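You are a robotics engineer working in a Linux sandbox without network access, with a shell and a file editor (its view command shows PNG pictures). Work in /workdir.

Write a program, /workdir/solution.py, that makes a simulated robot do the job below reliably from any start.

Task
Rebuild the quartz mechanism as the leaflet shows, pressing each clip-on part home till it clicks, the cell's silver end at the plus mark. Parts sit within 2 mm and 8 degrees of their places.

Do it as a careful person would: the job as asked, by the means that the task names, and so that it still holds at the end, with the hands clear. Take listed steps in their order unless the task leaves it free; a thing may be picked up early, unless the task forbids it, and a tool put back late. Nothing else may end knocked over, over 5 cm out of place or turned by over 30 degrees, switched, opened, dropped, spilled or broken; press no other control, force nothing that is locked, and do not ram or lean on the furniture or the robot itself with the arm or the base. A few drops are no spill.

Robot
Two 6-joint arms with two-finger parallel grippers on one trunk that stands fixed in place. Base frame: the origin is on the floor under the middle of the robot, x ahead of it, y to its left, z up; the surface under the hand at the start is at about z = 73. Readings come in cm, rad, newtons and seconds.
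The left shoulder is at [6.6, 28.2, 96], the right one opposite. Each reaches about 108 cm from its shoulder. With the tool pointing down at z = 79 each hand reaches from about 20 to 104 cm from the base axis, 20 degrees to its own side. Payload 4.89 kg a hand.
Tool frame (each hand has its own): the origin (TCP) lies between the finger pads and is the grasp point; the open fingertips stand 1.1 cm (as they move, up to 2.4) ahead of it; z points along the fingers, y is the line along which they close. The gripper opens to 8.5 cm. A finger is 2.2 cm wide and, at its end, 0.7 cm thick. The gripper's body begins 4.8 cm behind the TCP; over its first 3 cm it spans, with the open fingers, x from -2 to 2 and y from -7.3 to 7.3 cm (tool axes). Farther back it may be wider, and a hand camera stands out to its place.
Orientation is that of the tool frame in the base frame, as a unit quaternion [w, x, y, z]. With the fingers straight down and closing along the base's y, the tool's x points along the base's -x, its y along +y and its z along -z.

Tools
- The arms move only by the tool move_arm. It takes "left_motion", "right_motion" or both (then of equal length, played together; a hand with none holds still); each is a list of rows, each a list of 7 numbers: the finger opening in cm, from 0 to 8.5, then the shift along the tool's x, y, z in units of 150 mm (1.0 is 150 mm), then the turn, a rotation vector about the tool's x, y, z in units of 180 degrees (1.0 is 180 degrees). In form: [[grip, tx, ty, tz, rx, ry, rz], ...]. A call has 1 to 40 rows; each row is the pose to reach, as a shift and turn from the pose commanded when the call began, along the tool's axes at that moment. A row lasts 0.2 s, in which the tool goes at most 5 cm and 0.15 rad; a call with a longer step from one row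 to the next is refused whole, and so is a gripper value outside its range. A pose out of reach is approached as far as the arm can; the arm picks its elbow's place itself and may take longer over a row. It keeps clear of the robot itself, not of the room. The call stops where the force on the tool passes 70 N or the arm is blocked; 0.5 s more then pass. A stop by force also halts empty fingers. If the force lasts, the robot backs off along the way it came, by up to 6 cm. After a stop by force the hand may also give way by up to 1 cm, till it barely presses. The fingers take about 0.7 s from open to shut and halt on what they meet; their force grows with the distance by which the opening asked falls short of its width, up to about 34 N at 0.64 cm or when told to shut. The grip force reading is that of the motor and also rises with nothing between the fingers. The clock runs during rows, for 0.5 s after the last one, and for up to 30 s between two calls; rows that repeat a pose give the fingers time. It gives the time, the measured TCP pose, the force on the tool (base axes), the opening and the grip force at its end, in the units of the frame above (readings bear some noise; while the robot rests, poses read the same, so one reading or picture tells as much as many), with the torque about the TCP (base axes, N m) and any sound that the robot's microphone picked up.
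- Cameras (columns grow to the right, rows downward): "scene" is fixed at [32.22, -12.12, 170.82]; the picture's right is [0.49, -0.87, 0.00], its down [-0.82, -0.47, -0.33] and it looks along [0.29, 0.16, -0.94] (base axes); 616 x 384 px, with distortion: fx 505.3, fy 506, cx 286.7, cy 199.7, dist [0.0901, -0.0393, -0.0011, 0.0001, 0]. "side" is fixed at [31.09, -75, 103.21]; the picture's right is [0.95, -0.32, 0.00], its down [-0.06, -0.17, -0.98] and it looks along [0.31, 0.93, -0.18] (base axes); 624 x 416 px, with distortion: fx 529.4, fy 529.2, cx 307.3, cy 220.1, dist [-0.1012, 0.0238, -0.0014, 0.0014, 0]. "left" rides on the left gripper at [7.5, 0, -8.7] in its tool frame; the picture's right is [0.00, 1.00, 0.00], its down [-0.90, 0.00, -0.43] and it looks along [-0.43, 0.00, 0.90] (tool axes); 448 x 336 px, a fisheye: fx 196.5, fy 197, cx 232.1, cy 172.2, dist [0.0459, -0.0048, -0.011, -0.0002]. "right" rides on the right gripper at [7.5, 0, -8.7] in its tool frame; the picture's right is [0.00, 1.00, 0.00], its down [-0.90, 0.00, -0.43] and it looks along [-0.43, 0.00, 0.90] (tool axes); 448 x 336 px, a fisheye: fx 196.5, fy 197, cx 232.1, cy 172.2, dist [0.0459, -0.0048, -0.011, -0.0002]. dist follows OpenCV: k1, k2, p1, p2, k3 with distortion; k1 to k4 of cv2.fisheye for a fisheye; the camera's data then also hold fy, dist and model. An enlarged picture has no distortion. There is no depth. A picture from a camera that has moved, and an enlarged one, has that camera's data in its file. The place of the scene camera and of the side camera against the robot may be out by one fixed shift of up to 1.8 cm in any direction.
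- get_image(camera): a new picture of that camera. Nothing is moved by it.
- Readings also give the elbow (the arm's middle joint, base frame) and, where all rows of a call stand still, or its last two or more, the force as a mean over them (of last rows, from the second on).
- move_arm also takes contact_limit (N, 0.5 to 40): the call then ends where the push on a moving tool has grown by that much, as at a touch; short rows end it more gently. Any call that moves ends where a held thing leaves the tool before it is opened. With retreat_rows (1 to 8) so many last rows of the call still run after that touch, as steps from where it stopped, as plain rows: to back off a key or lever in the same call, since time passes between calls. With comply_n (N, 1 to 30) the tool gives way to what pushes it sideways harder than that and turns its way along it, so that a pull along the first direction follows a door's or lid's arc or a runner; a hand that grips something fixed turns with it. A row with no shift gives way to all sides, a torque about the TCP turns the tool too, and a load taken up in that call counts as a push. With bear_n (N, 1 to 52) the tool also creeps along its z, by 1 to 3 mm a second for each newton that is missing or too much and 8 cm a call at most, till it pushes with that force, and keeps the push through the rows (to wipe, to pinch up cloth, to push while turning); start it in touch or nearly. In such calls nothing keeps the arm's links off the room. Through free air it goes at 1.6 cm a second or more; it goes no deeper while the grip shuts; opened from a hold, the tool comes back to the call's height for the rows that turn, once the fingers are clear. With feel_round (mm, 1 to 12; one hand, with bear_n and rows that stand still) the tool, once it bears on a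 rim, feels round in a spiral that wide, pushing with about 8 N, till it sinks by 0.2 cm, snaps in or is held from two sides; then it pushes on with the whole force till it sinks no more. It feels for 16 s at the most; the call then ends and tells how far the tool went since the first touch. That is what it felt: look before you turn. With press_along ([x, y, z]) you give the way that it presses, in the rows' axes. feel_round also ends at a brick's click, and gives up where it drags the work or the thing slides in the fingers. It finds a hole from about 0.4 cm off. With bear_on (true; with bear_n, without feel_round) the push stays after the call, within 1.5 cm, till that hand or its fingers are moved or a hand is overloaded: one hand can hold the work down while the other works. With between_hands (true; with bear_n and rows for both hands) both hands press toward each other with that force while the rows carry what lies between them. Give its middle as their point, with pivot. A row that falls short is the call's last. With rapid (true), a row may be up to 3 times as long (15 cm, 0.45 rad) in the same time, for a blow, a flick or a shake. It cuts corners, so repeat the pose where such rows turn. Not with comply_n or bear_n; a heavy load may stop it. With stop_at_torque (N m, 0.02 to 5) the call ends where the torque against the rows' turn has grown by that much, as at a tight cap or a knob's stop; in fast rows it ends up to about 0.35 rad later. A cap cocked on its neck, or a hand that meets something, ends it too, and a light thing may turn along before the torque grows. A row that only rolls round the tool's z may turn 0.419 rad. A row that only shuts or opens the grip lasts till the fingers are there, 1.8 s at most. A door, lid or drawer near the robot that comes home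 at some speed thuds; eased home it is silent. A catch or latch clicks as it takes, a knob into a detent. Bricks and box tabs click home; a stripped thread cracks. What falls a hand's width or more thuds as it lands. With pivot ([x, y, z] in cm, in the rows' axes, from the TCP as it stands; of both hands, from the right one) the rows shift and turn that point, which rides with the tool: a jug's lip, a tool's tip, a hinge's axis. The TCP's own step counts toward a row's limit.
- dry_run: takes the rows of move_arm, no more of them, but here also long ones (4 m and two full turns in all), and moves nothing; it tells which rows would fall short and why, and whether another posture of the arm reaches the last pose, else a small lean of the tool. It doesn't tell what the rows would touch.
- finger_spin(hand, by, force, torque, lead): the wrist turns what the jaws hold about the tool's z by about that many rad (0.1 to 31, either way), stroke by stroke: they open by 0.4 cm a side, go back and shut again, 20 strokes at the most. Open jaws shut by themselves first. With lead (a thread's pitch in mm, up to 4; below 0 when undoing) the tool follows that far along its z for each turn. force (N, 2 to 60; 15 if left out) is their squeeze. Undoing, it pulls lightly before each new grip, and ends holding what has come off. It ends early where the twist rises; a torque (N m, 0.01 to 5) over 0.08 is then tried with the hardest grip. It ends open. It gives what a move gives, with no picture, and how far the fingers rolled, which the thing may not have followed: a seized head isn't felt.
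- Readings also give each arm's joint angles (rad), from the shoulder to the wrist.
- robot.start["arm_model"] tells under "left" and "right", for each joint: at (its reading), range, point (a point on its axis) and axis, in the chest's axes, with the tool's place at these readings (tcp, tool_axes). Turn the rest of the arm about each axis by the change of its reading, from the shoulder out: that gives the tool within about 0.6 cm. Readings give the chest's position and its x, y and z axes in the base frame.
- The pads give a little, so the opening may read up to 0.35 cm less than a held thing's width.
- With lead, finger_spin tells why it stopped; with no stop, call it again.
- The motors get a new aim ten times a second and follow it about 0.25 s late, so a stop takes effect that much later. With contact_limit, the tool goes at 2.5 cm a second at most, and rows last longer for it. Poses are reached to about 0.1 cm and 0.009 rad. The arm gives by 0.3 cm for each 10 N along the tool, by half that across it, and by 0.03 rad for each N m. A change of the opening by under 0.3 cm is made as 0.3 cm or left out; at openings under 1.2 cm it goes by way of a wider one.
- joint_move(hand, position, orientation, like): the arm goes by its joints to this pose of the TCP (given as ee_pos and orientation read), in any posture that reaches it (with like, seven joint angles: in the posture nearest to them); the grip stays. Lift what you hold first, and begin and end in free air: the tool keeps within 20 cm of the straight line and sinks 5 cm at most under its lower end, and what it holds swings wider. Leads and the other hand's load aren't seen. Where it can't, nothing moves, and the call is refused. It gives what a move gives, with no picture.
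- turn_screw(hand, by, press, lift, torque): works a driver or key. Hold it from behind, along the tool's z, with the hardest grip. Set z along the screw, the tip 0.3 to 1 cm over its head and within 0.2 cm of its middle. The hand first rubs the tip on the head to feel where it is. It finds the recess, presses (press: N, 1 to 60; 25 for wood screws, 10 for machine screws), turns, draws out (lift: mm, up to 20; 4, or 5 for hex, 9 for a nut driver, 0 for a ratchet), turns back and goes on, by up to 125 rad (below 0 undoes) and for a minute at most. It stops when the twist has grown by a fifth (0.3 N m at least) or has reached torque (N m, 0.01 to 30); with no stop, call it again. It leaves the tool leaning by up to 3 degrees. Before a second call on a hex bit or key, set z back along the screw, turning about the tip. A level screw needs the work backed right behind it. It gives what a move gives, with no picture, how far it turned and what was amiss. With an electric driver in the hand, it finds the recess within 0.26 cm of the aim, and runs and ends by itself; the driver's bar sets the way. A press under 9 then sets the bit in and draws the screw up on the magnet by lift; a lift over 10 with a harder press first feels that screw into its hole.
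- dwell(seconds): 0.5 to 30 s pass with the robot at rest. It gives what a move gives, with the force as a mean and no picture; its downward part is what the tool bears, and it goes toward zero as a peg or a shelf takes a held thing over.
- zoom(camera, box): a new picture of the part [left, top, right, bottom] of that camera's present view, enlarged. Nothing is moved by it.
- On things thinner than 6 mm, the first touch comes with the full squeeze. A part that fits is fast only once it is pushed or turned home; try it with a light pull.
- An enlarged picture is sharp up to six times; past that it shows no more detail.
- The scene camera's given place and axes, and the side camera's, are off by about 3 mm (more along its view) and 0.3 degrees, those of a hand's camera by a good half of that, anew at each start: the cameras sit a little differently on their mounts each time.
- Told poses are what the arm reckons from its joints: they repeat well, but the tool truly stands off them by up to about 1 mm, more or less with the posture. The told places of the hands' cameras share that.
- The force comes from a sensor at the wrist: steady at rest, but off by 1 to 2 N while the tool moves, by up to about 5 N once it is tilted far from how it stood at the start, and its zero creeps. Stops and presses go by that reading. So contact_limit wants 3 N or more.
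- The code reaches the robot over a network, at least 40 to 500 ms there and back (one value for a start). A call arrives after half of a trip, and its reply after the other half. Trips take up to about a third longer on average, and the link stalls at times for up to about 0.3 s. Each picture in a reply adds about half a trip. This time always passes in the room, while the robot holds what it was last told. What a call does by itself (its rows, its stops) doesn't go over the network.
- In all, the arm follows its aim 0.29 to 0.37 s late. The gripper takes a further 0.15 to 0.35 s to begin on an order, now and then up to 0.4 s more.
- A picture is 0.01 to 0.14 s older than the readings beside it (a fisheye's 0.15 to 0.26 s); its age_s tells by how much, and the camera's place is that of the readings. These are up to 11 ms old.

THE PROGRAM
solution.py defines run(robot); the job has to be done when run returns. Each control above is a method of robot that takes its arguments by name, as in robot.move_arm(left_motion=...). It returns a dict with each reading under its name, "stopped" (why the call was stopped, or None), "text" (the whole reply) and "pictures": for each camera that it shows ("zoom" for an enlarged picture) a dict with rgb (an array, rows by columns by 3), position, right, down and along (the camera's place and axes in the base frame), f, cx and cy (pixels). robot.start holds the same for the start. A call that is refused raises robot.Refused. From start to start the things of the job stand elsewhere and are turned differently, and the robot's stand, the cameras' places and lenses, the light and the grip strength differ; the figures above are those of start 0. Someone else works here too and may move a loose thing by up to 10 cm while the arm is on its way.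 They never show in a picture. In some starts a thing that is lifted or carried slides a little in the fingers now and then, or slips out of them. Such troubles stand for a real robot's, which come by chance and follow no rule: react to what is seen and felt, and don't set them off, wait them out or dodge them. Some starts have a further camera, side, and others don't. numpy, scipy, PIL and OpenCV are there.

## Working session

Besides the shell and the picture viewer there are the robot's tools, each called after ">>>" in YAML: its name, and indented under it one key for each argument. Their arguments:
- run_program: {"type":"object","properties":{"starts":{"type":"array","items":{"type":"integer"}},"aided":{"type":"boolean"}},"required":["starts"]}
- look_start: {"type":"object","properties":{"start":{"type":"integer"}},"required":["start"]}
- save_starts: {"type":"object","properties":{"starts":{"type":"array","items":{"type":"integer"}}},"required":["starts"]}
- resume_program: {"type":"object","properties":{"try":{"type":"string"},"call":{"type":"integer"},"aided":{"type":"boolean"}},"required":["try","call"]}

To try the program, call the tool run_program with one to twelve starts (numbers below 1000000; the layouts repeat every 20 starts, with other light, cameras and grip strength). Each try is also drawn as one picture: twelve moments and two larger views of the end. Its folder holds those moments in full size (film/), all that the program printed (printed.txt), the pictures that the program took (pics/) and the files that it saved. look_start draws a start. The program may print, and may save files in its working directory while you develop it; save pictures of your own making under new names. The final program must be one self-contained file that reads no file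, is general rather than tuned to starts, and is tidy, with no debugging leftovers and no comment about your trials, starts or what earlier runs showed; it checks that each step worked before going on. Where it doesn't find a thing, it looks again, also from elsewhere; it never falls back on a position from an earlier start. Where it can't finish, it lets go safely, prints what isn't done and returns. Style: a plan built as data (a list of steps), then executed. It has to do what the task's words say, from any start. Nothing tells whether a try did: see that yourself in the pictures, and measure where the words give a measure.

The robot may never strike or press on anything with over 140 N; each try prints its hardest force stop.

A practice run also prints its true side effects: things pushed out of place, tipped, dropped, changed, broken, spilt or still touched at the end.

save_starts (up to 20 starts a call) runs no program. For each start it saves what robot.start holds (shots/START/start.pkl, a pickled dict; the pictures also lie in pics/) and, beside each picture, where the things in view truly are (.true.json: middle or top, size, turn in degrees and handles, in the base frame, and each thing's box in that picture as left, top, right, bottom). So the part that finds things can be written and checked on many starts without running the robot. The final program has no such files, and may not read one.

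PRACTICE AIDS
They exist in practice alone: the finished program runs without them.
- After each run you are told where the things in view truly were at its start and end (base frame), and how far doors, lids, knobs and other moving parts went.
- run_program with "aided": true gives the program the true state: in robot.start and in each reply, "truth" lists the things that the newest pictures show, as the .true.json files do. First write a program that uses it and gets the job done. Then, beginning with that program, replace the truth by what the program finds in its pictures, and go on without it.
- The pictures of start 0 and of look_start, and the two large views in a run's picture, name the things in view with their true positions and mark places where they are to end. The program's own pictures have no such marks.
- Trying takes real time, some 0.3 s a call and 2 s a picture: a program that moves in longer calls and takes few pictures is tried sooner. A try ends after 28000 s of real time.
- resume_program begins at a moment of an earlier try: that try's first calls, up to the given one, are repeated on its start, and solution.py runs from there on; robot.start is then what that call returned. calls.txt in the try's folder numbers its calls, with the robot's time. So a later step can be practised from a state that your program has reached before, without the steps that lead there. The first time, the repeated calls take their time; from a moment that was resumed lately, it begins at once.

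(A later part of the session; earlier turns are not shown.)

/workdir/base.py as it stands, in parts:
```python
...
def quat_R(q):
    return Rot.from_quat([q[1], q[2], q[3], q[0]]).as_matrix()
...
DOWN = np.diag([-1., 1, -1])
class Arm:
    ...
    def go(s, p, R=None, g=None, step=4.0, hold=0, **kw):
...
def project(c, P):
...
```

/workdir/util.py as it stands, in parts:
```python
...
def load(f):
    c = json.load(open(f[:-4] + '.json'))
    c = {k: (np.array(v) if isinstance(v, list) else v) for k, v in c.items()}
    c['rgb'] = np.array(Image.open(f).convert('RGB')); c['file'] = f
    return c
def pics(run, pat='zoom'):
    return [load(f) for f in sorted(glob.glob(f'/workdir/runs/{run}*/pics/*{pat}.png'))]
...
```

View /workdir/v/a.png

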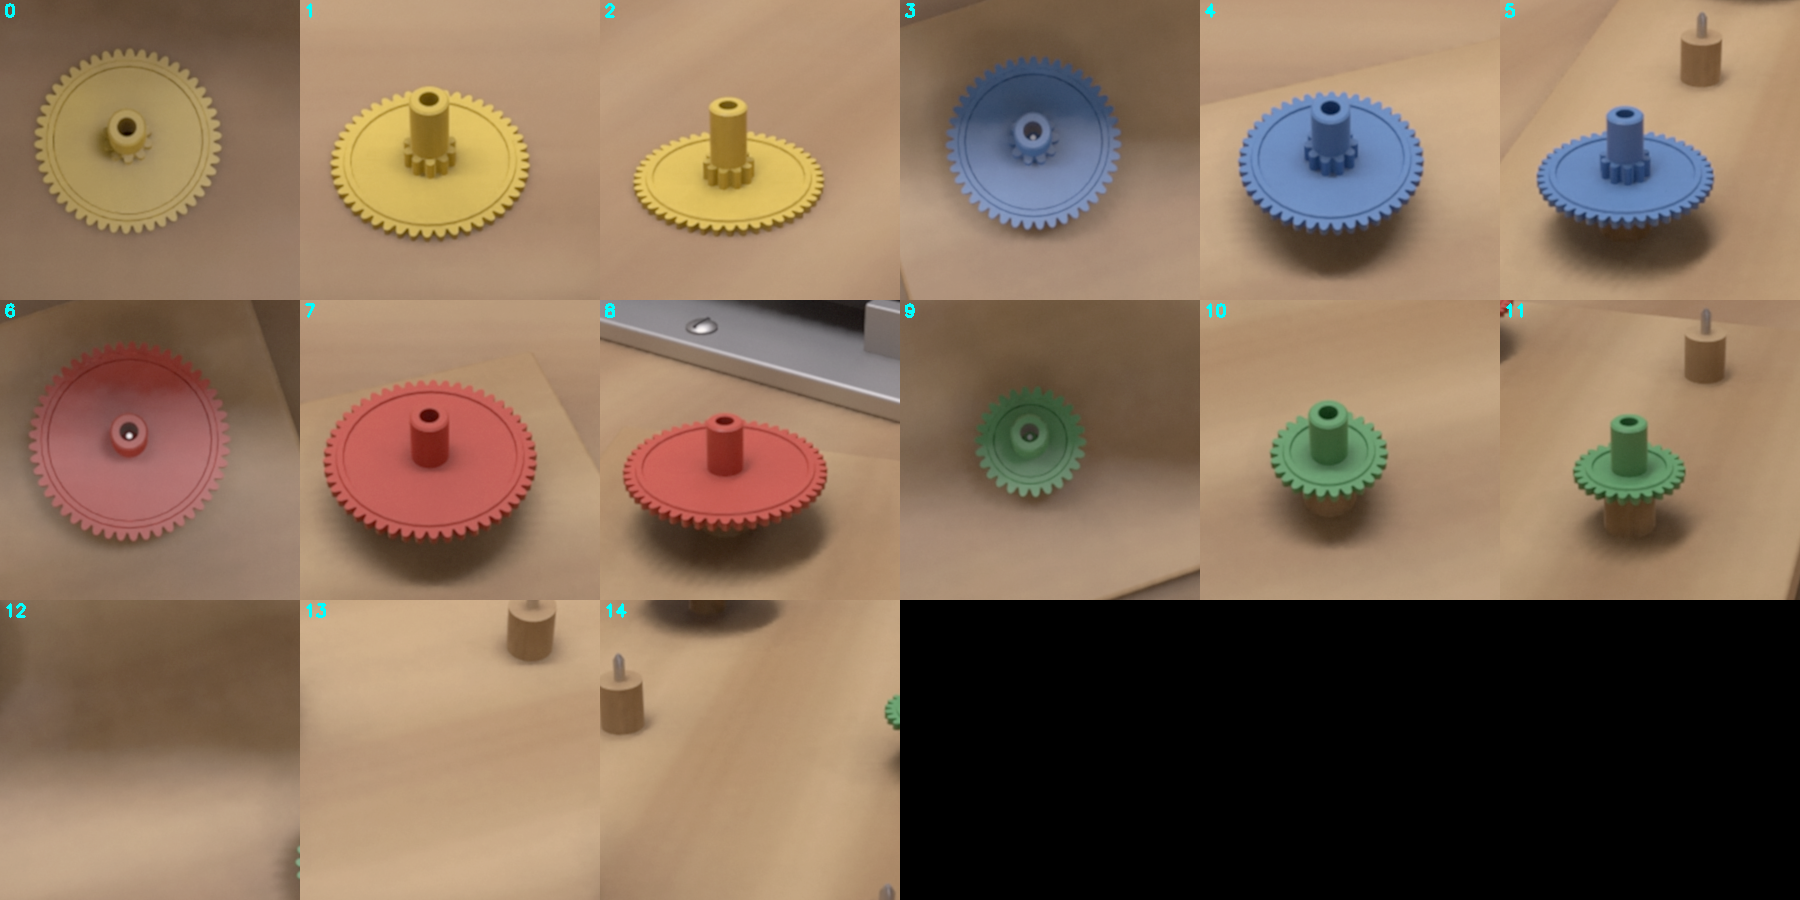

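View /workdir/v/b.png

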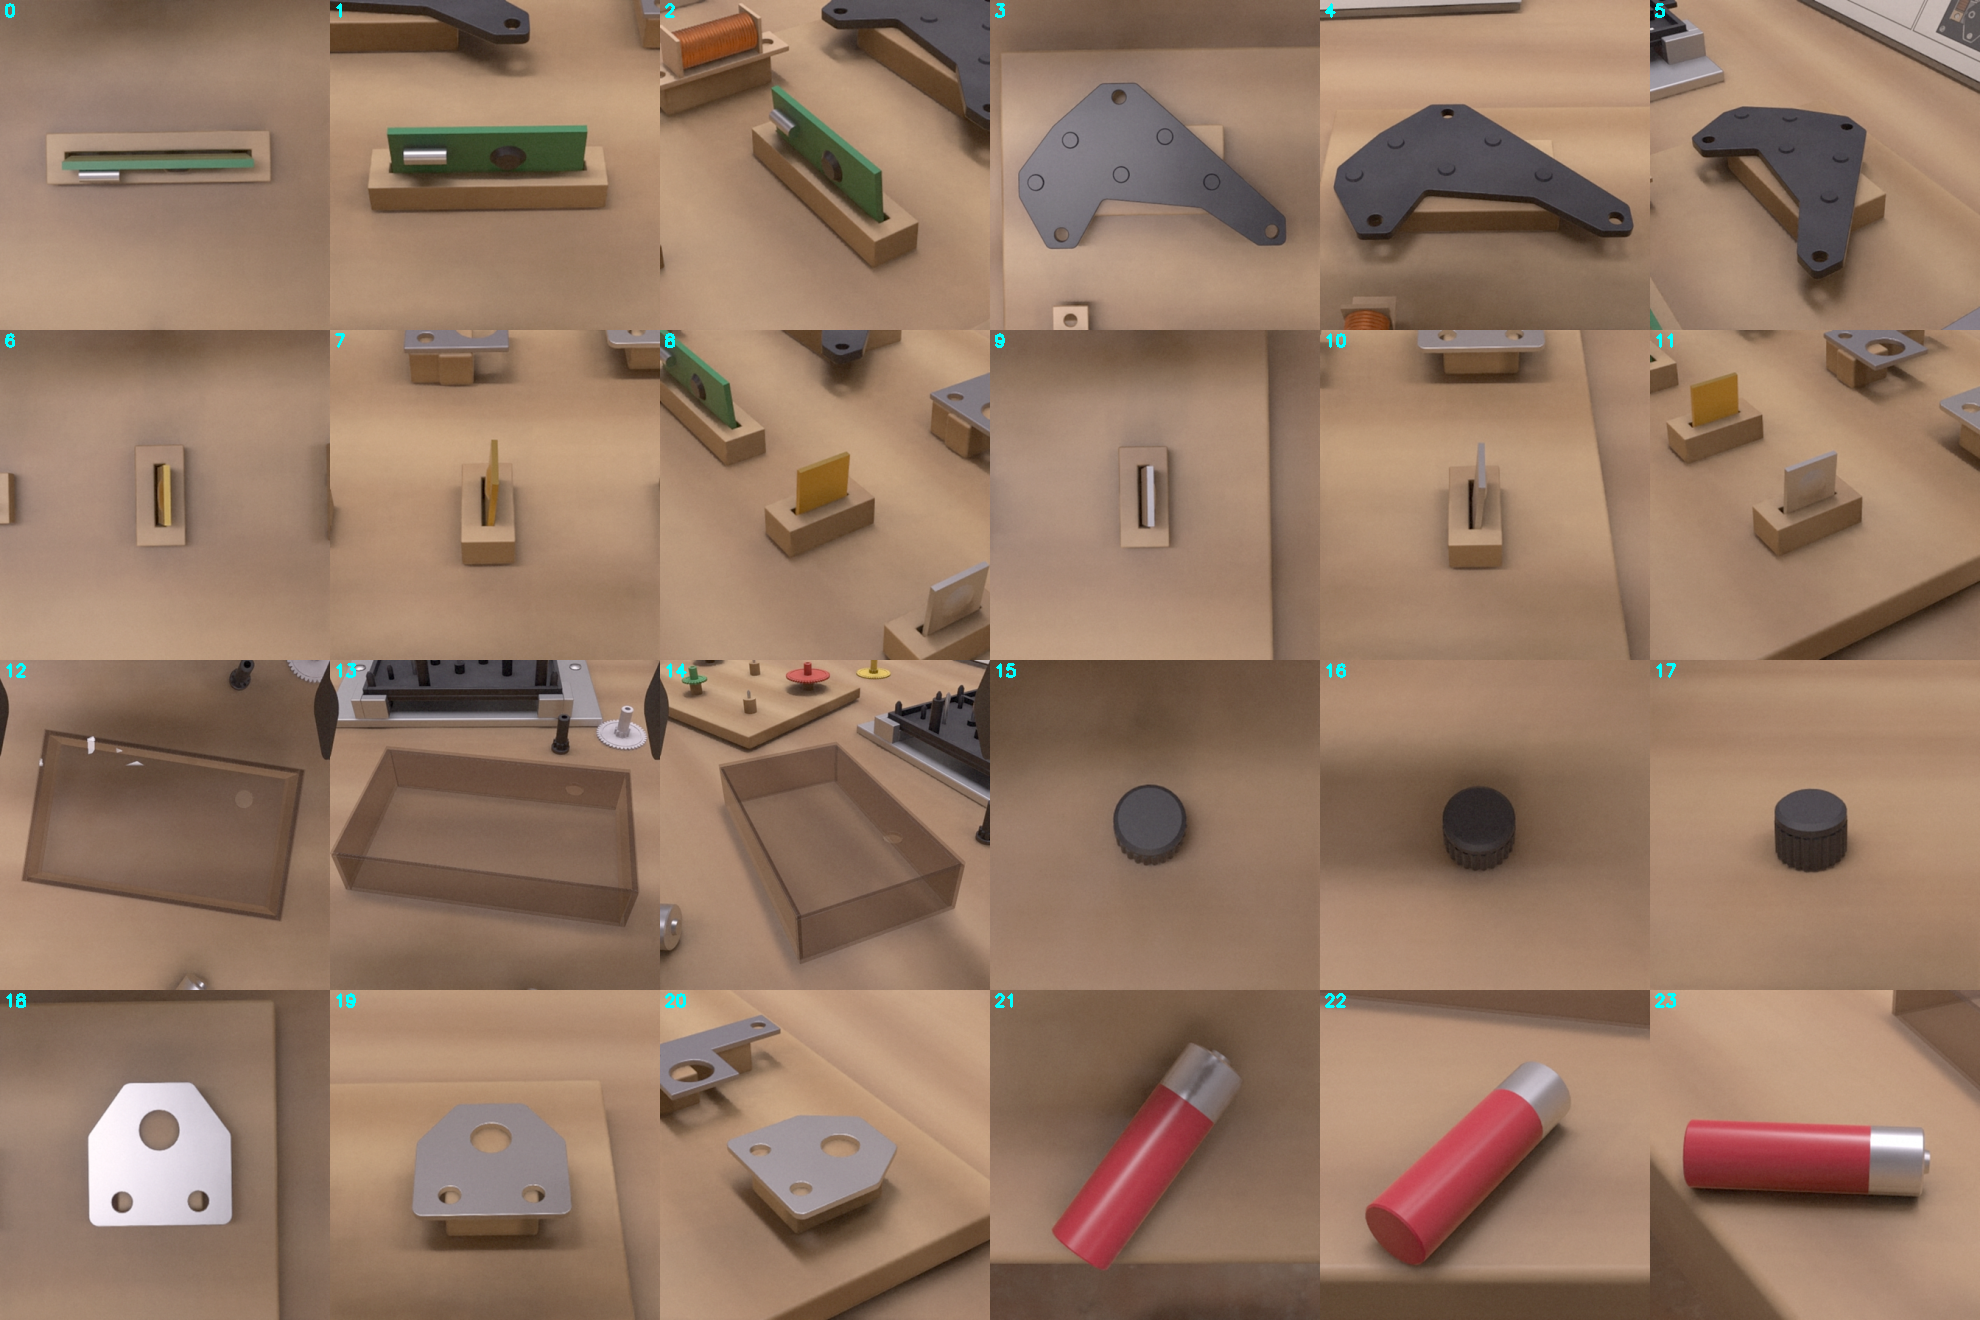

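View /workdir/v/c.png

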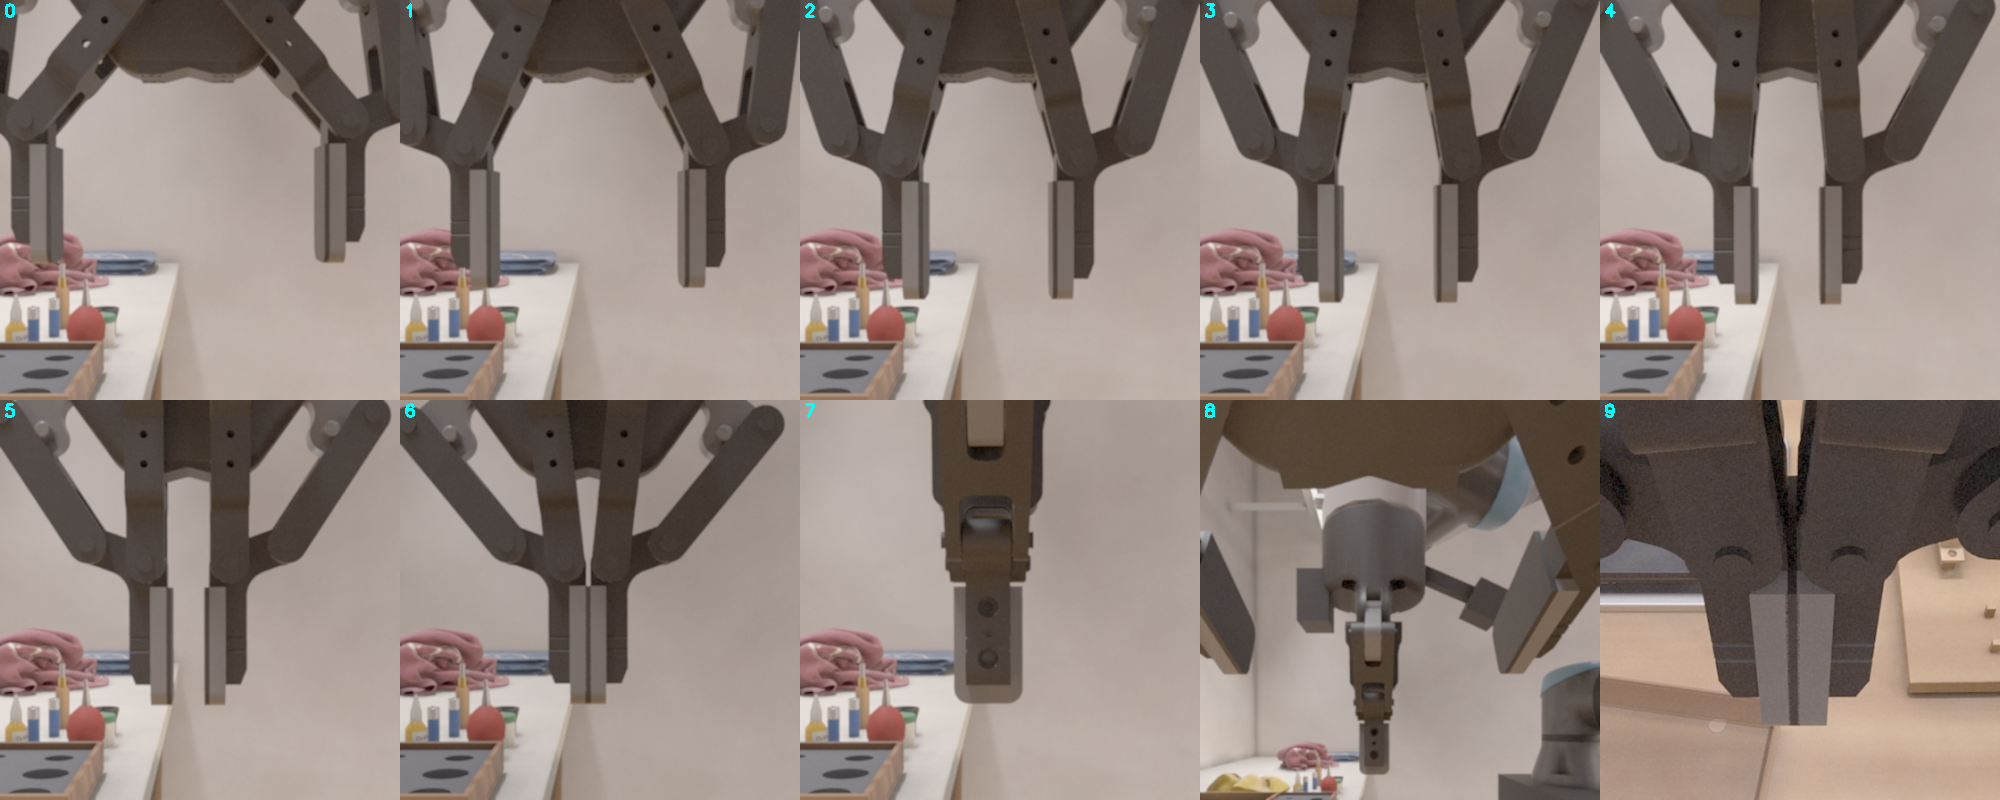

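```bash
cd /workdir; cat >> util.py <<'EOF'
def truth(s):
    T = {}
    for f in glob.glob(f'/workdir/shots/{s}/pics/*.true.json'):
        for t in json.load(open(f))['things']: T[t['name']] = t
    return T
EOF
python3 -c "
from util import *
for n in ['rotor','white gear','yellow gear','smoky cover','setting wheel','red cell','stator plate','green gear']:
    print(n)
    print('  '+' | '.join('%d: %s %d t%d'%(s,' '.join(map(str,truth(s)[n]['centre'])),truth(s)[n]['yaw'],truth(s)[n]['tilt']) for s in range(20)))
for s in range(20):
    T=truth(s); a=np.radians(T['stator plate']['yaw']); c=np.array(T['stator plate']['centre'][:2])
    R=np.array([[np.cos(a),np.sin(a)],[-np.sin(a),np.cos(a)]])
    print(s,[ (tuple((R@(np.array(T[n]['centre'][:2])-c)).round(1).tolist()),T[n]['yaw']-T['stator plate']['yaw'],T[n]['tilt']) for n in ['copper coil','circuit card','bridge plate','gold contact','silver contact','hanger plate']]) if s<6 else 0
"

```

```text
rotor
  0: 56.8 2.9 73.9 -164 t0 | 1: 34.6 -2.2 73.9 129 t0 | 2: 44.8 -3.9 73.9 -10 t0 | 3: 53.1 20.8 73.9 33 t0 | 4: 61.9 9.6 73.9 100 t0 | 5: 78.2 23.6 73.9 102 t0 | 6: 73.6 0.9 73.9 68 t0 | 7: 65.9 0.1 73.9 -76 t0 | 8: 54.4 1.4 73.9 51 t0 | 9: 63.7 17.3 73.9 -75 t0 | 10: 78.7 -9.0 73.9 -161 t0 | 11: 51.1 37.9 73.9 31 t0 | 12: 59.9 38.3 73.9 68 t0 | 13: 64.7 17.7 73.9 -140 t0 | 14: 66.3 34.2 73.9 71 t0 | 15: 41.8 -1.7 73.9 161 t0 | 16: 59.4 31.2 73.9 -110 t0 | 17: 32.8 -3.9 73.9 -74 t0 | 18: 81.9 -4.4 73.9 -144 t0 | 19: 37.6 18.5 73.9 31 t0
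white gear
  0: 57.9 -0.3 73.8 29 t0 | 1: 38.4 17.0 73.8 54 t0 | 2: 37.0 10.5 73.8 -54 t0 | 3: 74.7 2.7 73.8 -53 t0 | 4: 64.4 20.3 73.8 177 t0 | 5: 67.1 -1.0 73.8 -62 t0 | 6: 59.3 40.5 73.8 121 t0 | 7: 72.7 34.1 73.8 29 t0 | 8: 50.9 33.9 73.8 176 t0 | 9: 39.3 4.4 73.8 105 t0 | 10: 68.9 -10.9 73.8 -148 t0 | 11: 62.4 7.4 73.8 96 t0 | 12: 46.0 13.7 73.8 24 t0 | 13: 57.4 40.2 73.8 138 t0 | 14: 45.8 35.8 73.8 18 t0 | 15: 36.3 4.7 75.7 -86 t1 | 16: 60.0 8.0 73.8 77 t0 | 17: 61.3 14.0 73.8 153 t0 | 18: 57.2 16.1 73.8 23 t0 | 19: 65.0 37.7 73.8 148 t0
yellow gear
  0: 67.0 23.9 73.7 88 t0 | 1: 58.3 18.9 73.7 177 t0 | 2: 60.9 26.9 73.7 -63 t0 | 3: 68.2 26.7 73.7 118 t0 | 4: 31.7 10.0 73.7 -169 t0 | 5: 72.3 34.1 74.7 178 t0 | 6: 70.5 18.5 73.7 -74 t0 | 7: 83.3 13.5 73.7 100 t0 | 8: 43.5 4.3 73.7 -105 t0 | 9: 65.7 23.5 73.7 -74 t0 | 10: 77.2 13.7 73.7 -130 t0 | 11: 38.1 11.7 73.7 144 t0 | 12: 55.3 35.5 73.7 -117 t0 | 13: 51.8 16.9 73.7 -142 t0 | 14: 69.7 24.2 73.7 25 t0 | 15: 37.2 28.8 73.7 81 t0 | 16: 53.0 21.0 73.7 -143 t0 | 17: 38.9 21.5 73.7 131 t0 | 18: 79.7 15.2 73.7 143 t0 | 19: 47.0 29.4 73.7 -86 t0
smoky cover
  0: 50.6 6.2 74.1 -99 t0 | 1: 42.3 37.5 74.1 173 t0 | 2: 34.7 -1.8 74.1 -90 t0 | 3: 47.7 -10.4 74.1 177 t0 | 4: 39.2 20.9 74.1 -54 t0 | 5: 58.6 12.7 74.1 137 t0 | 6: 52.0 20.7 74.1 157 t0 | 7: 60.4 7.1 74.1 17 t0 | 8: 45.3 -21.5 74.1 66 t0 | 9: 39.6 18.6 74.1 20 t0 | 10: 51.9 -19.1 74.1 -84 t0 | 11: 64.2 29.8 74.1 -106 t0 | 12: 45.1 -14.2 74.1 64 t0 | 13: 49.9 -18.8 74.1 -62 t0 | 14: 41.4 7.9 74.1 142 t0 | 15: 39.6 9.1 74.1 97 t0 | 16: 63.2 20.7 74.1 74 t0 | 17: 38.2 -8.7 74.1 -120 t0 | 18: 58.3 1.9 74.1 -129 t0 | 19: 44.2 17.6 74.1 101 t0
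setting wheel
  0: 81.7 -17.5 73.6 29 t0 | 1: 36.7 -26.9 73.6 -72 t0 | 2: 59.9 -8.2 73.6 77 t0 | 3: 44.5 9.7 73.6 -17 t0 | 4: 38.9 -0.4 73.6 146 t0 | 5: 59.0 3.8 73.6 108 t0 | 6: 75.0 -17.0 73.6 -88 t0 | 7: 55.0 -27.7 73.6 -27 t0 | 8: 74.7 -3.9 73.6 23 t0 | 9: 42.9 -1.6 74.6 -52 t0 | 10: 59.9 -10.5 73.6 -144 t0 | 11: 42.9 -0.9 73.6 70 t0 | 12: 79.8 -21.3 73.6 111 t0 | 13: 56.8 12.6 73.6 17 t0 | 14: 50.4 7.2 73.6 -151 t0 | 15: 51.3 -31.9 73.6 78 t0 | 16: 88.3 -22.9 73.6 113 t0 | 17: 61.2 -20.2 73.6 -121 t0 | 18: 83.6 -17.3 73.6 155 t0 | 19: 38.6 -2.7 73.6 2 t0
red cell
  0: 42.0 6.0 73.7 -36 t0 | 1: 35.7 -10.0 73.7 -31 t0 | 2: 33.8 -20.8 73.7 -44 t0 | 3: 61.9 -27.5 74.3 91 t13 | 4: 34.7 -16.6 73.7 45 t0 | 5: 64.0 -14.7 74.7 11 t0 | 6: 46.6 -5.8 73.7 124 t0 | 7: 70.2 -30.4 73.7 -46 t0 | 8: 55.0 -16.9 74.7 76 t0 | 9: 43.8 9.0 73.7 -173 t0 | 10: 55.2 -30.6 73.7 131 t0 | 11: 34.8 -19.0 73.7 -19 t0 | 12: 53.8 -11.2 74.7 -119 t0 | 13: 67.1 -0.7 73.7 -177 t45 | 14: 40.7 -7.3 73.7 -11 t0 | 15: 49.0 -23.8 74.7 59 t0 | 16: 57.4 -5.0 73.7 176 t0 | 17: 36.0 -26.9 73.7 28 t0 | 18: 54.4 -10.6 73.7 54 t0 | 19: 46.5 -18.3 74.7 109 t15
stator plate
  0: 68.3 -16.7 75.0 -89 t0 | 1: 59.0 -20.3 75.0 -83 t0 | 2: 53.0 -21.4 75.0 -89 t0 | 3: 71.8 -19.5 75.0 -101 t0 | 4: 57.1 -16.6 75.0 -83 t0 | 5: 77.6 -17.0 75.0 -93 t0 | 6: 65.2 -17.7 75.0 -87 t0 | 7: 73.3 -19.3 75.0 -102 t0 | 8: 67.3 -17.0 75.0 -85 t0 | 9: 56.8 -10.9 75.0 -88 t0 | 10: 76.6 -26.4 75.0 -87 t0 | 11: 58.4 -20.4 75.0 -84 t0 | 12: 68.0 -21.5 75.0 -83 t0 | 13: 73.4 -17.2 75.0 -97 t0 | 14: 61.3 -13.2 75.0 -91 t0 | 15: 60.1 -20.8 75.0 -88 t0 | 16: 76.8 -18.3 75.0 -95 t0 | 17: 56.0 -30.6 75.0 -90 t0 | 18: 72.9 -22.8 75.0 -88 t0 | 19: 60.6 -17.2 75.0 -101 t0
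green gear
  0: 51.9 24.6 75.4 -72 t0 | 1: 46.8 23.3 75.4 -90 t0 | 2: 41.0 24.0 75.4 -91 t0 | 3: 56.8 23.3 75.4 -90 t0 | 4: 51.2 33.1 75.4 -81 t0 | 5: 64.8 32.0 75.4 -76 t0 | 6: 65.6 32.6 75.4 -91 t0 | 7: 66.8 23.3 75.4 -90 t0 | 8: 61.7 26.7 75.4 -102 t0 | 9: 57.6 33.2 75.4 -103 t0 | 10: 56.1 17.5 75.4 -61 t0 | 11: 41.3 24.7 75.4 -65 t0 | 12: 55.8 20.1 75.4 -97 t0 | 13: 67.7 31.9 75.4 -105 t0 | 14: 52.7 34.6 75.4 -95 t0 | 15: 51.1 25.5 75.4 -116 t0 | 16: 77.9 21.8 75.4 -76 t0 | 17: 41.0 9.1 75.4 -90 t0 | 18: 69.8 28.0 75.4 -92 t0 | 19: 61.7 25.9 75.4 -103 t0
0 [((-10.1, -6.3), 0.0, 0), ((-4.9, -6.6), 0.0, 5), ((-7.7, -0.5), 0.0, 0), ((0.7, -6.4), 0.0, 5), ((5.0, -6.4), 0.0, 5), ((5.1, -0.3), 0.0, 0)]
1 [((-10.2, -6.4), 0.0, 0), ((-4.9, -6.6), 0.0, 5), ((-7.7, -0.5), 0.0, 0), ((0.7, -6.4), 0.0, 5), ((5.0, -6.5), 0.0, 5), ((5.1, -0.3), 0.0, 0)]
2 [((-10.1, -6.4), 0.0, 0), ((-4.9, -6.7), 0.0, 5), ((-7.7, -0.5), 0.0, 0), ((0.7, -6.4), 0.0, 5), ((5.0, -6.4), 0.0, 5), ((5.1, -0.3), 0.0, 0)]
3 [((-10.1, -6.4), 0.0, 0), ((-4.9, -6.7), 0.0, 5), ((-7.7, -0.5), 0.0, 0), ((0.7, -6.4), 0.0, 5), ((5.0, -6.4), 0.0, 5), ((5.0, -0.2), 0.0, 0)]
4 [((-10.2, -6.4), 0.0, 0), ((-4.9, -6.6), 0.0, 5), ((-7.8, -0.5), 0.0, 0), ((0.7, -6.4), 0.0, 5), ((5.0, -6.5), 0.0, 5), ((5.0, -0.3), 0.0, 0)]
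5 [((-10.2, -6.4), 0.0, 0), ((-5.0, -6.7), 0.0, 5), ((-7.8, -0.5), 0.0, 0), ((0.7, -6.5), 0.0, 5), ((4.9, -6.5), 0.0, 5), ((5.0, -0.3), 0.0, 0)]
```

```bash
cd /workdir
cat base.py > solution.py; cat >> solution.py <<'EOF'
import time
def run(robot):
    A = Arm(robot, 'right')
    def show(tag):
        r = A.last
        e = np.array(r['right_ee_pos']) - A.p
        a = Rot.from_matrix(quat_R(r['right_orientation']) @ A.R.T).as_rotvec()
        print(tag, r['clock'], (e * 10).round(1), (a * 1000).round(0), r['right_contact_force'], r.get('right_mean force'), r['right_finger_gap'], r['stopped'])
    t = time.time()
    A.go([50, -12, 80], DOWN, g=0); show('go')
    for i in range(2): A.go(A.p, hold=2); show('still')
    for d in [(0.02, 0, 0)] * 5 + [(-0.02, 0, 0)] * 5 + [(0, 0.02, 0)] * 3 + [(0, -0.05, 0)] * 3 + [(0, 0, -0.2)] * 4 + [(0, 0, -1), (0, 0, 1)] * 3 + [(3, 0, 0), (-3, 0, 0), (0, 3, 0), (0, -3, 0)]:
        A.go(A.p + d); show(d)
    print('real', time.time() - t)
    A.go([50, -24, 77]); show('go')
    p = A.p.copy()
    for i in range(3):
        A.go([50, -24, 74.9], step=0.2 if i else 1, contact_limit=3); print(A.last['text']); show('touch')
        A.go(A.p, hold=3); show('still')
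        A.go(p); show('up')
    A.go([50, -24, 75.6]); show('')
    for k in range(8):
        A.go(A.p - [0, 0, 0.06], hold=2); show(A.p[2].round(2))
    A.go(p)
    A.go([50, -24, 75.6])
    A.go(A.p, hold=8, bear_n=10); print(A.last['text'])
    A.go(p)
EOF
```

```text
(no output)
```

>>> run_program:
  starts: [0]

```text
start 0: the program ran to its end; ended at 89 s after 56 calls; force stops 0; side effects: none; picture: runs/006_start0/film.png
truly, at the start (base frame, cm): stator plate middle [68.3, -16.7, 75.0], turned -89.0 degrees; copper coil middle [61.8, -6.7, 75.5], turned -89.0 degrees; rotor middle [56.8, 2.9, 73.9], turned -164.0 degrees; white gear middle [57.9, -0.3, 73.8], turned 29.0 degrees; yellow gear middle [67.0, 23.9, 73.7], turned 88.0 degrees; blue gear middle [55.5, 31.6, 75.5], turned -72.0 degrees; red gear middle [58.9, 21.1, 75.4], turned -72.0 degrees; green gear middle [51.9, 24.6, 75.4], turned -72.0 degrees; circuit card middle [61.6, -11.9, 74.9], turned -89.0 degrees; bridge plate middle [67.7, -9.0, 75.0], turned -89.0 degrees; gold contact middle [61.9, -17.5, 74.9], turned -89.0 degrees; silver contact middle [62.0, -21.8, 74.9], turned -89.0 degrees; smoky cover middle [50.6, 6.2, 74.1], turned -99.0 degrees; setting wheel middle [81.7, -17.5, 73.6], turned 29.0 degrees; hanger plate middle [68.1, -21.8, 75.0], turned -89.0 degrees; red cell middle [42.0, 6.0, 73.7], turned -36.0 degrees
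truly, at the end (base frame, cm): stator plate middle [68.3, -16.7, 75.0], turned -89.0 degrees; copper coil middle [61.8, -6.7, 75.5], turned -89.0 degrees; rotor middle [56.8, 2.9, 73.9], turned -164.0 degrees; white gear middle [57.9, -0.3, 73.8], turned 29.0 degrees; yellow gear middle [67.0, 23.9, 73.7], turned 88.0 degrees; blue gear middle [55.5, 31.6, 75.5], turned -72.0 degrees; red gear middle [58.9, 21.1, 75.4], turned -72.0 degrees; green gear middle [51.9, 24.6, 75.4], turned -72.0 degrees; circuit card middle [61.6, -11.9, 74.9], turned -89.0 degrees; bridge plate middle [67.7, -9.0, 75.0], turned -89.0 degrees; gold contact middle [61.9, -17.5, 74.9], turned -89.0 degrees; silver contact middle [62.0, -21.8, 74.9], turned -89.0 degrees; smoky cover middle [50.6, 6.2, 74.1], turned -99.0 degrees; setting wheel middle [81.7, -17.5, 73.6], turned 29.0 degrees; hanger plate middle [68.1, -21.8, 75.0], turned -89.0 degrees; red cell middle [42.0, 6.0, 73.7], turned -36.0 degrees
 [[1.0, 0.0, 0.0], [0.0, 1.0, 0.0], [0.0, 0.0, 1.0]]
stopped in row 11 (right hand): the force on the tool changed by as much as was asked; the commanded pose now lies on the row's line, as far along as the tool got
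touch 63.2 [0. 0. 0.] [0. 0. 0.] [-0.2, 0.3, 1.5] None 0.0 stopped in row 11 (right hand): the force on the tool changed by as much as was asked; the commanded pose now lies on the row's line, as far along as the tool got
still 65.2 [0. 0. 0.] [0. 0. 0.] [0.0, 0.1, 0.8] [0.04, -0.08, 0.82] 0.0 None
up 66.5 [ 0.2 -0.1  0.1] [0. 0. 0.] [0.1, -0.2, 0.1] None 0.0 None
 67.9 [0.1 0.  0.1] [0. 2. 0.] [0.6, 0.3, 1.2] None 0.0 None
75.54 69.6 [ 0.1  0.  -0.3] [0. 0. 0.] [0.7, 0.6, 0.7] [0.52, 0.33, 0.69] 0.0 None
75.48 71.3 [0.1 0.  0.3] [0. 0. 0.] [0.5, 0.5, 0.3] [0.42, 0.45, 0.74] 0.0 None
75.42 73.1 [ 0.1  0.1 -0.2] [0. 0. 0.] [0.5, 0.1, 1.0] [0.7, -0.04, 0.71] 0.0 None
75.36 74.8 [0.1 0.1 0.4] [0. 0. 0.] [1.0, 0.1, 0.7] [0.72, -0.04, 0.7] 0.0 None
75.3 76.6 [0.1 0.1 0.9] [0. 0. 0.] [0.5, -0.3, 3.2] [0.3, -0.15, 3.27] 0.0 None
75.24 78.3 [0.1 0.1 1.5] [0. 0. 0.] [-0.5, -0.5, 6.2] [-0.29, -0.27, 5.61] 0.0 None
75.18 80.1 [0.1 0.1 2.1] [0. 0. 0.] [-0.4, -0.2, 6.2] [-0.41, -0.26, 6.18] 0.0 None
75.12 81.8 [0.1 0.1 2.7] [0. 0. 0.] [-1.0, -0.6, 8.6] [-1.04, -0.46, 8.7] 0.0 None
clock: 87.5
left_ee_pos: [54.99, 30.78, 103.18]
left_orientation: [0.001, -0.001, 1.0, 0.0]
left_contact_force: [-0.2, -0.4, 0.0]
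left_mean force: [-0.09, -0.34, -0.07]
left_moment: [0.06, -0.02, 0.01]
left_finger_gap: 8.53
left_gripper_force: 0.0
left_joint angles: [-0.045, 0.019, 0.0, 1.84, 1.861, 1.571, -0.044]
left_elbow: [6.9, 41.29, 138.5]
right_ee_pos: [50.0, -23.99, 75.38]
right_orientation: [-0.001, 0.0, 1.0, 0.0]
right_contact_force: [-1.5, -0.3, 9.1]
right_mean force: [-1.91, -0.27, 8.9]
right_moment: [-0.03, 0.03, 0.0]
right_finger_gap: 0.0
right_gripper_force: 24.6
right_joint angles: [0.103, 0.435, 0.0, 2.236, 2.67, 1.571, 0.103]
right_elbow: [23.7, -39.5, 134.5]
right joints allow a turn about the tool's z of: [2.967, -3.142]
chest position: [-0.03, 0.02, 95.99]
chest axes: [[1.0, 0.0, 0.0002], [0.0, 1.0, -0.0001], [-0.0002, 0.0001, 1.0]]
resync None [-0.02  0.02 -0.57] clock: 88.8
left_ee_pos: [55.0, 30.78, 103.17]
left_orientation: [0.001, -0.001, 1.0, 0.0]
left_contact_force: [0.0, -0.4, -0.1]
left_moment: [0.07, 0.01, 0.01]
left_finger_gap: 8.53
left_gripper_force: 0.0
left_joint angles: [-0.045, 0.019, 0.0, 1.84, 1.861, 1.571, -0.044]
left_elbow: [6.9, 41.29,
```

```bash
cd /workdir; grep -v -E '^(left|chest|right_(joint|elbow))' runs/006*/printed.txt
```

```text
go 2.5 [0.5 0.  0. ] [0. 2. 0.] [0.6, -0.3, 0.1] None 0.0 None
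still 4.3 [ 0.4 -0.2 -0.1] [0. 2. 0.] [0.8, -0.3, 0.1] [0.59, -0.43, 0.23] 0.0 None
still 6.0 [ 0.4 -0.2 -0.1] [0. 2. 0.] [0.7, -0.8, 0.4] [0.6, -0.43, 0.26] 0.0 None
(0.02, 0, 0) 7.4 [ 0.2 -0.2 -0.1] [0. 2. 0.] [0.7, -0.5, 0.0] None 0.0 None
(0.02, 0, 0) 8.7 [-0.  -0.2 -0.1] [0. 2. 0.] [0.8, -0.6, 0.1] None 0.0 None
(0.02, 0, 0) 10.1 [-0.2 -0.2 -0.1] [0. 2. 0.] [0.2, -0.3, 0.1] None 0.0 None
(0.02, 0, 0) 11.4 [-0.4 -0.2 -0.1] [0. 2. 0.] [0.5, -0.4, 0.4] None 0.0 None
(0.02, 0, 0) 12.8 [ 0.1  0.5 -0.1] [0. 2. 0.] [0.4, -0.5, 0.8] None 0.0 None
(-0.02, 0, 0) 14.1 [ 0.3  0.4 -0.1] [0. 2. 0.] [0.4, -0.1, 0.4] None 0.0 None
(-0.02, 0, 0) 15.5 [-0.3  0.   0. ] [0. 2. 0.] [0.5, -0.3, 0.4] None 0.0 None
(-0.02, 0, 0) 16.8 [-0.   0.1  0. ] [0. 2. 0.] [0.3, -0.3, 0.4] None 0.0 None
(-0.02, 0, 0) 18.2 [0.1 0.1 0. ] [0. 2. 0.] [0.5, -0.7, 0.6] None 0.0 None
(-0.02, 0, 0) 19.5 [0.3 0.1 0. ] [0. 2. 0.] [0.7, -0.5, 0.6] None 0.0 None
(0, 0.02, 0) 20.9 [ 0.3 -0.1  0. ] [0. 2. 0.] [0.3, -0.2, 0.5] None 0.0 None
(0, 0.02, 0) 22.2 [ 0.4 -0.3  0. ] [0. 2. 0.] [0.6, -0.6, 0.3] None 0.0 None
(0, 0.02, 0) 23.6 [ 0.3 -0.6  0. ] [0. 2. 0.] [0.7, -0.2, 0.7] None 0.0 None
(0, -0.05, 0) 24.9 [0.3 0.  0. ] [0. 2. 0.] [0.5, -0.4, 0.7] None 0.0 None
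(0, -0.05, 0) 26.3 [0.3 0.5 0. ] [0. 2. 0.] [1.0, -0.3, 0.4] None 0.0 None
(0, -0.05, 0) 27.6 [ 0.  -0.6  0. ] [0. 2. 0.] [0.3, 0.8, 0.6] None 0.0 None
(0, 0, -0.2) 28.9 [ 0.1 -0.5  0. ] [0. 2. 0.] [-0.2, 0.1, 0.6] None 0.0 None
(0, 0, -0.2) 30.3 [-0.1 -0.5 -0.2] [0. 4. 0.] [0.3, 0.8, 0.6] None 0.0 None
(0, 0, -0.2) 31.6 [ 0.  -0.5  0. ] [0. 2. 0.] [0.5, 0.1, 0.8] None 0.0 None
(0, 0, -0.2) 33.0 [-0.1 -0.6 -0.3] [0. 2. 0.] [0.2, 0.3, 0.5] None 0.0 None
(0, 0, -1) 34.3 [-0.2 -0.5  0.3] [0. 4. 0.] [0.3, 0.0, 1.2] None 0.0 None
(0, 0, 1) 35.7 [-0.1 -0.5  0.1] [0. 2. 0.] [0.3, 0.4, 0.9] None 0.0 None
(0, 0, -1) 37.0 [-0.1 -0.5  0.2] [0. 4. 0.] [0.5, 0.3, -0.1] None 0.0 None
(0, 0, 1) 38.4 [-0.2 -0.5 -0.2] [0. 2. 0.] [0.1, 0.0, -0.5] None 0.0 None
(0, 0, -1) 39.7 [ 0.1 -0.4  0.2] [0. 4. 0.] [0.3, 0.1, -0.2] None 0.0 None
(0, 0, 1) 41.0 [-0.3 -0.5  0. ] [0. 2. 0.] [0.6, -0.1, 0.4] None 0.0 None
(3, 0, 0) 42.4 [-0.4  0.1  0.1] [0. 4. 0.] [0.0, 0.5, 0.4] None 0.0 None
(-3, 0, 0) 43.7 [ 0.6 -0.2  0.1] [0. 0. 0.] [0.1, -0.2, 0.7] None 0.0 None
(0, 3, 0) 45.1 [ 0.2 -0.7  0.1] [-2.  2.  0.] [0.3, -0.1, 0.4] None 0.0 None
(0, -3, 0) 46.4 [-0.1  0.   0. ] [2. 2. 0.] [0.7, 0.6, -0.1] None 0.0 None
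real 30.713255405426025
go 48.4 [ 0.1 -0.1  0.4] [2. 2. 0.] [0.1, -0.1, 0.9] None 0.0 None
resync stopped in row 3 (right hand): the force on the tool changed by as much as was asked; the commanded pose now lies on the row's line, as far along as the tool got [0.  0.  0.5] 
clock: 50.5
right_ee_pos: [50.0, -24.0, 75.4]
right_orientation: [-0.001, 0.0, 1.0, 0.0]
right_contact_force: [-0.2, 0.0, 1.2]
right_moment: [0.0, -0.11, 0.03]
right_finger_gap: 0.0
right_gripper_force: 24.2
right joints allow a turn about the tool's z of: [2.967, -3.142]
stopped in row 3 (right hand): the force on the tool changed by as much as was asked; the commanded pose now lies on the row's line, as far along as the tool got
touch 50.5 [0. 0. 0.] [0. 0. 0.] [-0.2, 0.0, 1.2] None 0.0 stopped in row 3 (right hand): the force on the tool changed by as much as was asked; the commanded pose now lies on the row's line, as far along as the tool got
still 52.4 [0. 0. 0.] [0. 0. 0.] [-0.6, 0.3, 0.8] [-0.36, 0.14, 0.84] 0.0 None
up 53.8 [ 0.  -0.1  0.1] [0. 0. 0.] [0.0, 0.1, -0.1] None 0.0 None
resync stopped in row 11 (right hand): the force on the tool changed by as much as was asked; the commanded pose now lies on the row's line, as far along as the tool got [0.02 0.01 0.5 ] 
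clock: 56.8
right_ee_pos: [50.02, -23.99, 75.4]
right_orientation: [-0.001, 0.0, 1.0, 0.0]
right_contact_force: [0.3, 0.2, 1.8]
right_moment: [-0.01, -0.01, 0.01]
right_finger_gap: 0.0
right_gripper_force: 24.7
right joints allow a turn about the tool's z of: [2.967, -3.142]
stopped in row 11 (right hand): the force on the tool changed by as much as was asked; the commanded pose now lies on the row's line, as far along as the tool got
touch 56.8 [0. 0. 0.] [0. 0. 0.] [0.3, 0.2, 1.8] None 0.0 stopped in row 11 (right hand): the force on the tool changed by as much as was asked; the commanded pose now lies on the row's line, as far along as the tool got
still 58.8 [0. 0. 0.] [0. 0. 0.] [-0.4, 0.0, 1.1] [-0.13, 0.04, 1.01] 0.0 None
up 60.1 [-0.2 -0.1 -0.2] [0. 0. 0.] [0.2, 0.6, 0.4] None 0.0 None
resync stopped in row 11 (right hand): the force on the tool changed by as much as was asked; the commanded pose now lies on the row's line, as far along as the tool got [-0.01 -0.01  0.5 ] 
clock: 63.2
right_ee_pos: [49.99, -24.01, 75.4]
right_orientation: [-0.001, 0.0, 1.0, 0.0]
right_contact_force: [-0.2, 0.3, 1.5]
right_moment: [-0.06, -0.09, 0.03]
right_finger_gap: 0.0
right_gripper_force: 24.6
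right joints allow a turn about the tool's z of: [2.967, -3.142]
stopped in row 11 (right hand): the force on the tool changed by as much as was asked; the commanded pose now lies on the row's line, as far along as the tool got
touch 63.2 [0. 0. 0.] [0. 0. 0.] [-0.2, 0.3, 1.5] None 0.0 stopped in row 11 (right hand): the force on the tool changed by as much as was asked; the commanded pose now lies on the row's line, as far along as the tool got
still 65.2 [0. 0. 0.] [0. 0. 0.] [0.0, 0.1, 0.8] [0.04, -0.08, 0.82] 0.0 None
up 66.5 [ 0.2 -0.1  0.1] [0. 0. 0.] [0.1, -0.2, 0.1] None 0.0 None
 67.9 [0.1 0.  0.1] [0. 2. 0.] [0.6, 0.3, 1.2] None 0.0 None
75.54 69.6 [ 0.1  0.  -0.3] [0. 0. 0.] [0.7, 0.6, 0.7] [0.52, 0.33, 0.69] 0.0 None
75.48 71.3 [0.1 0.  0.3] [0. 0. 0.] [0.5, 0.5, 0.3] [0.42, 0.45, 0.74] 0.0 None
75.42 73.1 [ 0.1  0.1 -0.2] [0. 0. 0.] [0.5, 0.1, 1.0] [0.7, -0.04, 0.71] 0.0 None
75.36 74.8 [0.1 0.1 0.4] [0. 0. 0.] [1.0, 0.1, 0.7] [0.72, -0.04, 0.7] 0.0 None
75.3 76.6 [0.1 0.1 0.9] [0. 0. 0.] [0.5, -0.3, 3.2] [0.3, -0.15, 3.27] 0.0 None
75.24 78.3 [0.1 0.1 1.5] [0. 0. 0.] [-0.5, -0.5, 6.2] [-0.29, -0.27, 5.61] 0.0 None
75.18 80.1 [0.1 0.1 2.1] [0. 0. 0.] [-0.4, -0.2, 6.2] [-0.41, -0.26, 6.18] 0.0 None
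75.12 81.8 [0.1 0.1 2.7] [0. 0. 0.] [-1.0, -0.6, 8.6] [-1.04, -0.46, 8.7] 0.0 None
clock: 87.5
right_ee_pos: [50.0, -23.99, 75.38]
right_orientation: [-0.001, 0.0, 1.0, 0.0]
right_contact_force: [-1.5, -0.3, 9.1]
right_mean force: [-1.91, -0.27, 8.9]
right_moment: [-0.03, 0.03, 0.0]
right_finger_gap: 0.0
right_gripper_force: 24.6
right joints allow a turn about the tool's z of: [2.967, -3.142]
resync None [-0.02  0.02 -0.57] clock: 88.8
```

```bash
cd /workdir; cat > m1.py <<'EOF'
from util import *; from base import *
from scipy.optimize import least_squares
P=pics('004')[:29]
def ray(c,uv):
    d=c['along']+c['right']*(uv[0]-c['cx'])/c['f']+c['down']*(uv[1]-c['cy'])/c['f']; return d/np.linalg.norm(d)
def un(uv,size,off=(0,0)):
    return 447-((np.array(uv)-off+.5)*448/size-.5)
def tri(top,obl):
    k={(0,0):12,(1,0):11,(0,1):10,(1,1):9}[(obl[0]//700,obl[1]//700)]
    o=[(P[0],un(top,1000)),(P[k],un(obl,700,(obl[0]//700*700,obl[1]//700*700)))]
    r=least_squares(lambda X: np.concatenate([project(c,X)[0]-uv for c,uv in o]),[63,7,75]); return r.x,np.abs(r.fun).max()
pts=dict(plus=((715,264),(1106,317)),minus=((219,250),(231,308)),rotor=((279,650),(287,1611-700)),white=((346,568),(400,833)),yellow=((446,637),(535,898)),blue=((533,564),(846,829)),red=((624,654),(982,915)),green=((681,502),(1080,263)),
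 pil1=((322,757),(335,982)),pil2=((746,757),(1189,981)),pil3=((443,484),(495,336)),peg1=((210,674),(171,1020)),peg2=((210,476),(177,435)),cor1=((160,764),(65,1100)),cor2=((158,431),(122,378)),cor3=((775,431),(1206,380)),cor4=((774,765),(1243,1101)),
 h1=((415,130),(474,196)),h2=((518,130),(593,196)),rimFL=((142,785),(26,1186)),rimFR=((792,785),(1280,1187)),rimBL=((143,168),(155,233)),rimBR=((792,168),(1184,233)),
 slotFL=((283,455),(279,436)),slotFR=((560,455),(652,437)),cs1=((274,318),(289,332)),cs1b=((314,318),(338,332)),cs1c=((314,208),(349,252)),cs2=((661,319),(1042,333)),
 clip=((340,322),(373,288)),clipb=((341,182),(385,198)),tab=((380,107),(436,217)),jig=((112,814),(5,1250)),jigp=((905,155),(1318,297)),screw=((861,477),(1344,550)))
R={k:tri(*v) for k,v in pts.items()}
O=(R['rimFL'][0]+R['rimFR'][0]+R['rimBL'][0]+R['rimBR'][0])/4; O[2]=R['plus'][0][2]; print(O)
for k,(X,e) in R.items(): print(k,np.round([-(X[1]-O[1]),X[0]-O[0],X[2]-O[2]],2),round(e,1))
EOF
python3 m1.py
```

```text
[64.0480838   7.86669549 74.52255457]
plus [3.89 3.37 0.  ] 0.1
minus [-3.92  3.57 -0.04] 0.2
rotor [-2.71 -2.55  1.75] 0.5
white [-1.71 -1.35  1.75] 0.3
yellow [-0.28 -2.35  1.75] 0.4
blue [ 0.98 -1.29  1.76] 0.3
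red [ 2.29 -2.59  1.76] 0.8
green [ 2.89 -0.38  3.37] 1.2
pil1 [-2.02 -4.01  2.22] 0.3
pil2 [ 4.01 -3.99  2.25] 0.1
pil3 [-0.31 -0.14  2.26] 0.2
peg1 [-3.92 -3.03  0.7 ] 0.7
peg2 [-3.9  -0.01  0.78] 0.2
cor1 [-4.62 -4.35  0.99] 0.8
cor2 [-4.6   0.66  1.06] 0.4
cor3 [4.63 0.69 1.06] 0.2
cor4 [ 4.64 -4.33  1.02] 0.2
h1 [-0.81  5.31  0.58] 0.2
h2 [0.78 5.32 0.58] 0.3
rimFL [-5.03 -4.8   0.29] 0.2
rimFR [ 5.03 -4.77  0.31] 1.0
rimBL [-5.05  4.77  0.32] 0.5
rimBR [5.05 4.8  0.35] 0.6
slotFL [-2.83  0.32  0.5 ] 0.1
slotFR [1.43 0.34 0.49] 0.3
cs1 [-2.98  2.44  0.41] 0.1
cs1b [-2.38  2.44  0.41] 0.2
cs1c [-2.39  4.13  0.46] 0.7
cs2 [2.97 2.45 0.42] 0.7
clip [-1.88  2.29  1.18] 0.1
clipb [-1.9   4.39  1.12] 0.6
tab [-1.39  5.85 -0.1 ] 0.2
jig [-5.24 -5.27 -0.06] 10.0
jigp [ 7.21  5.36 -1.07] 0.4
screw [ 6.45  0.04 -0.97] 0.2
```

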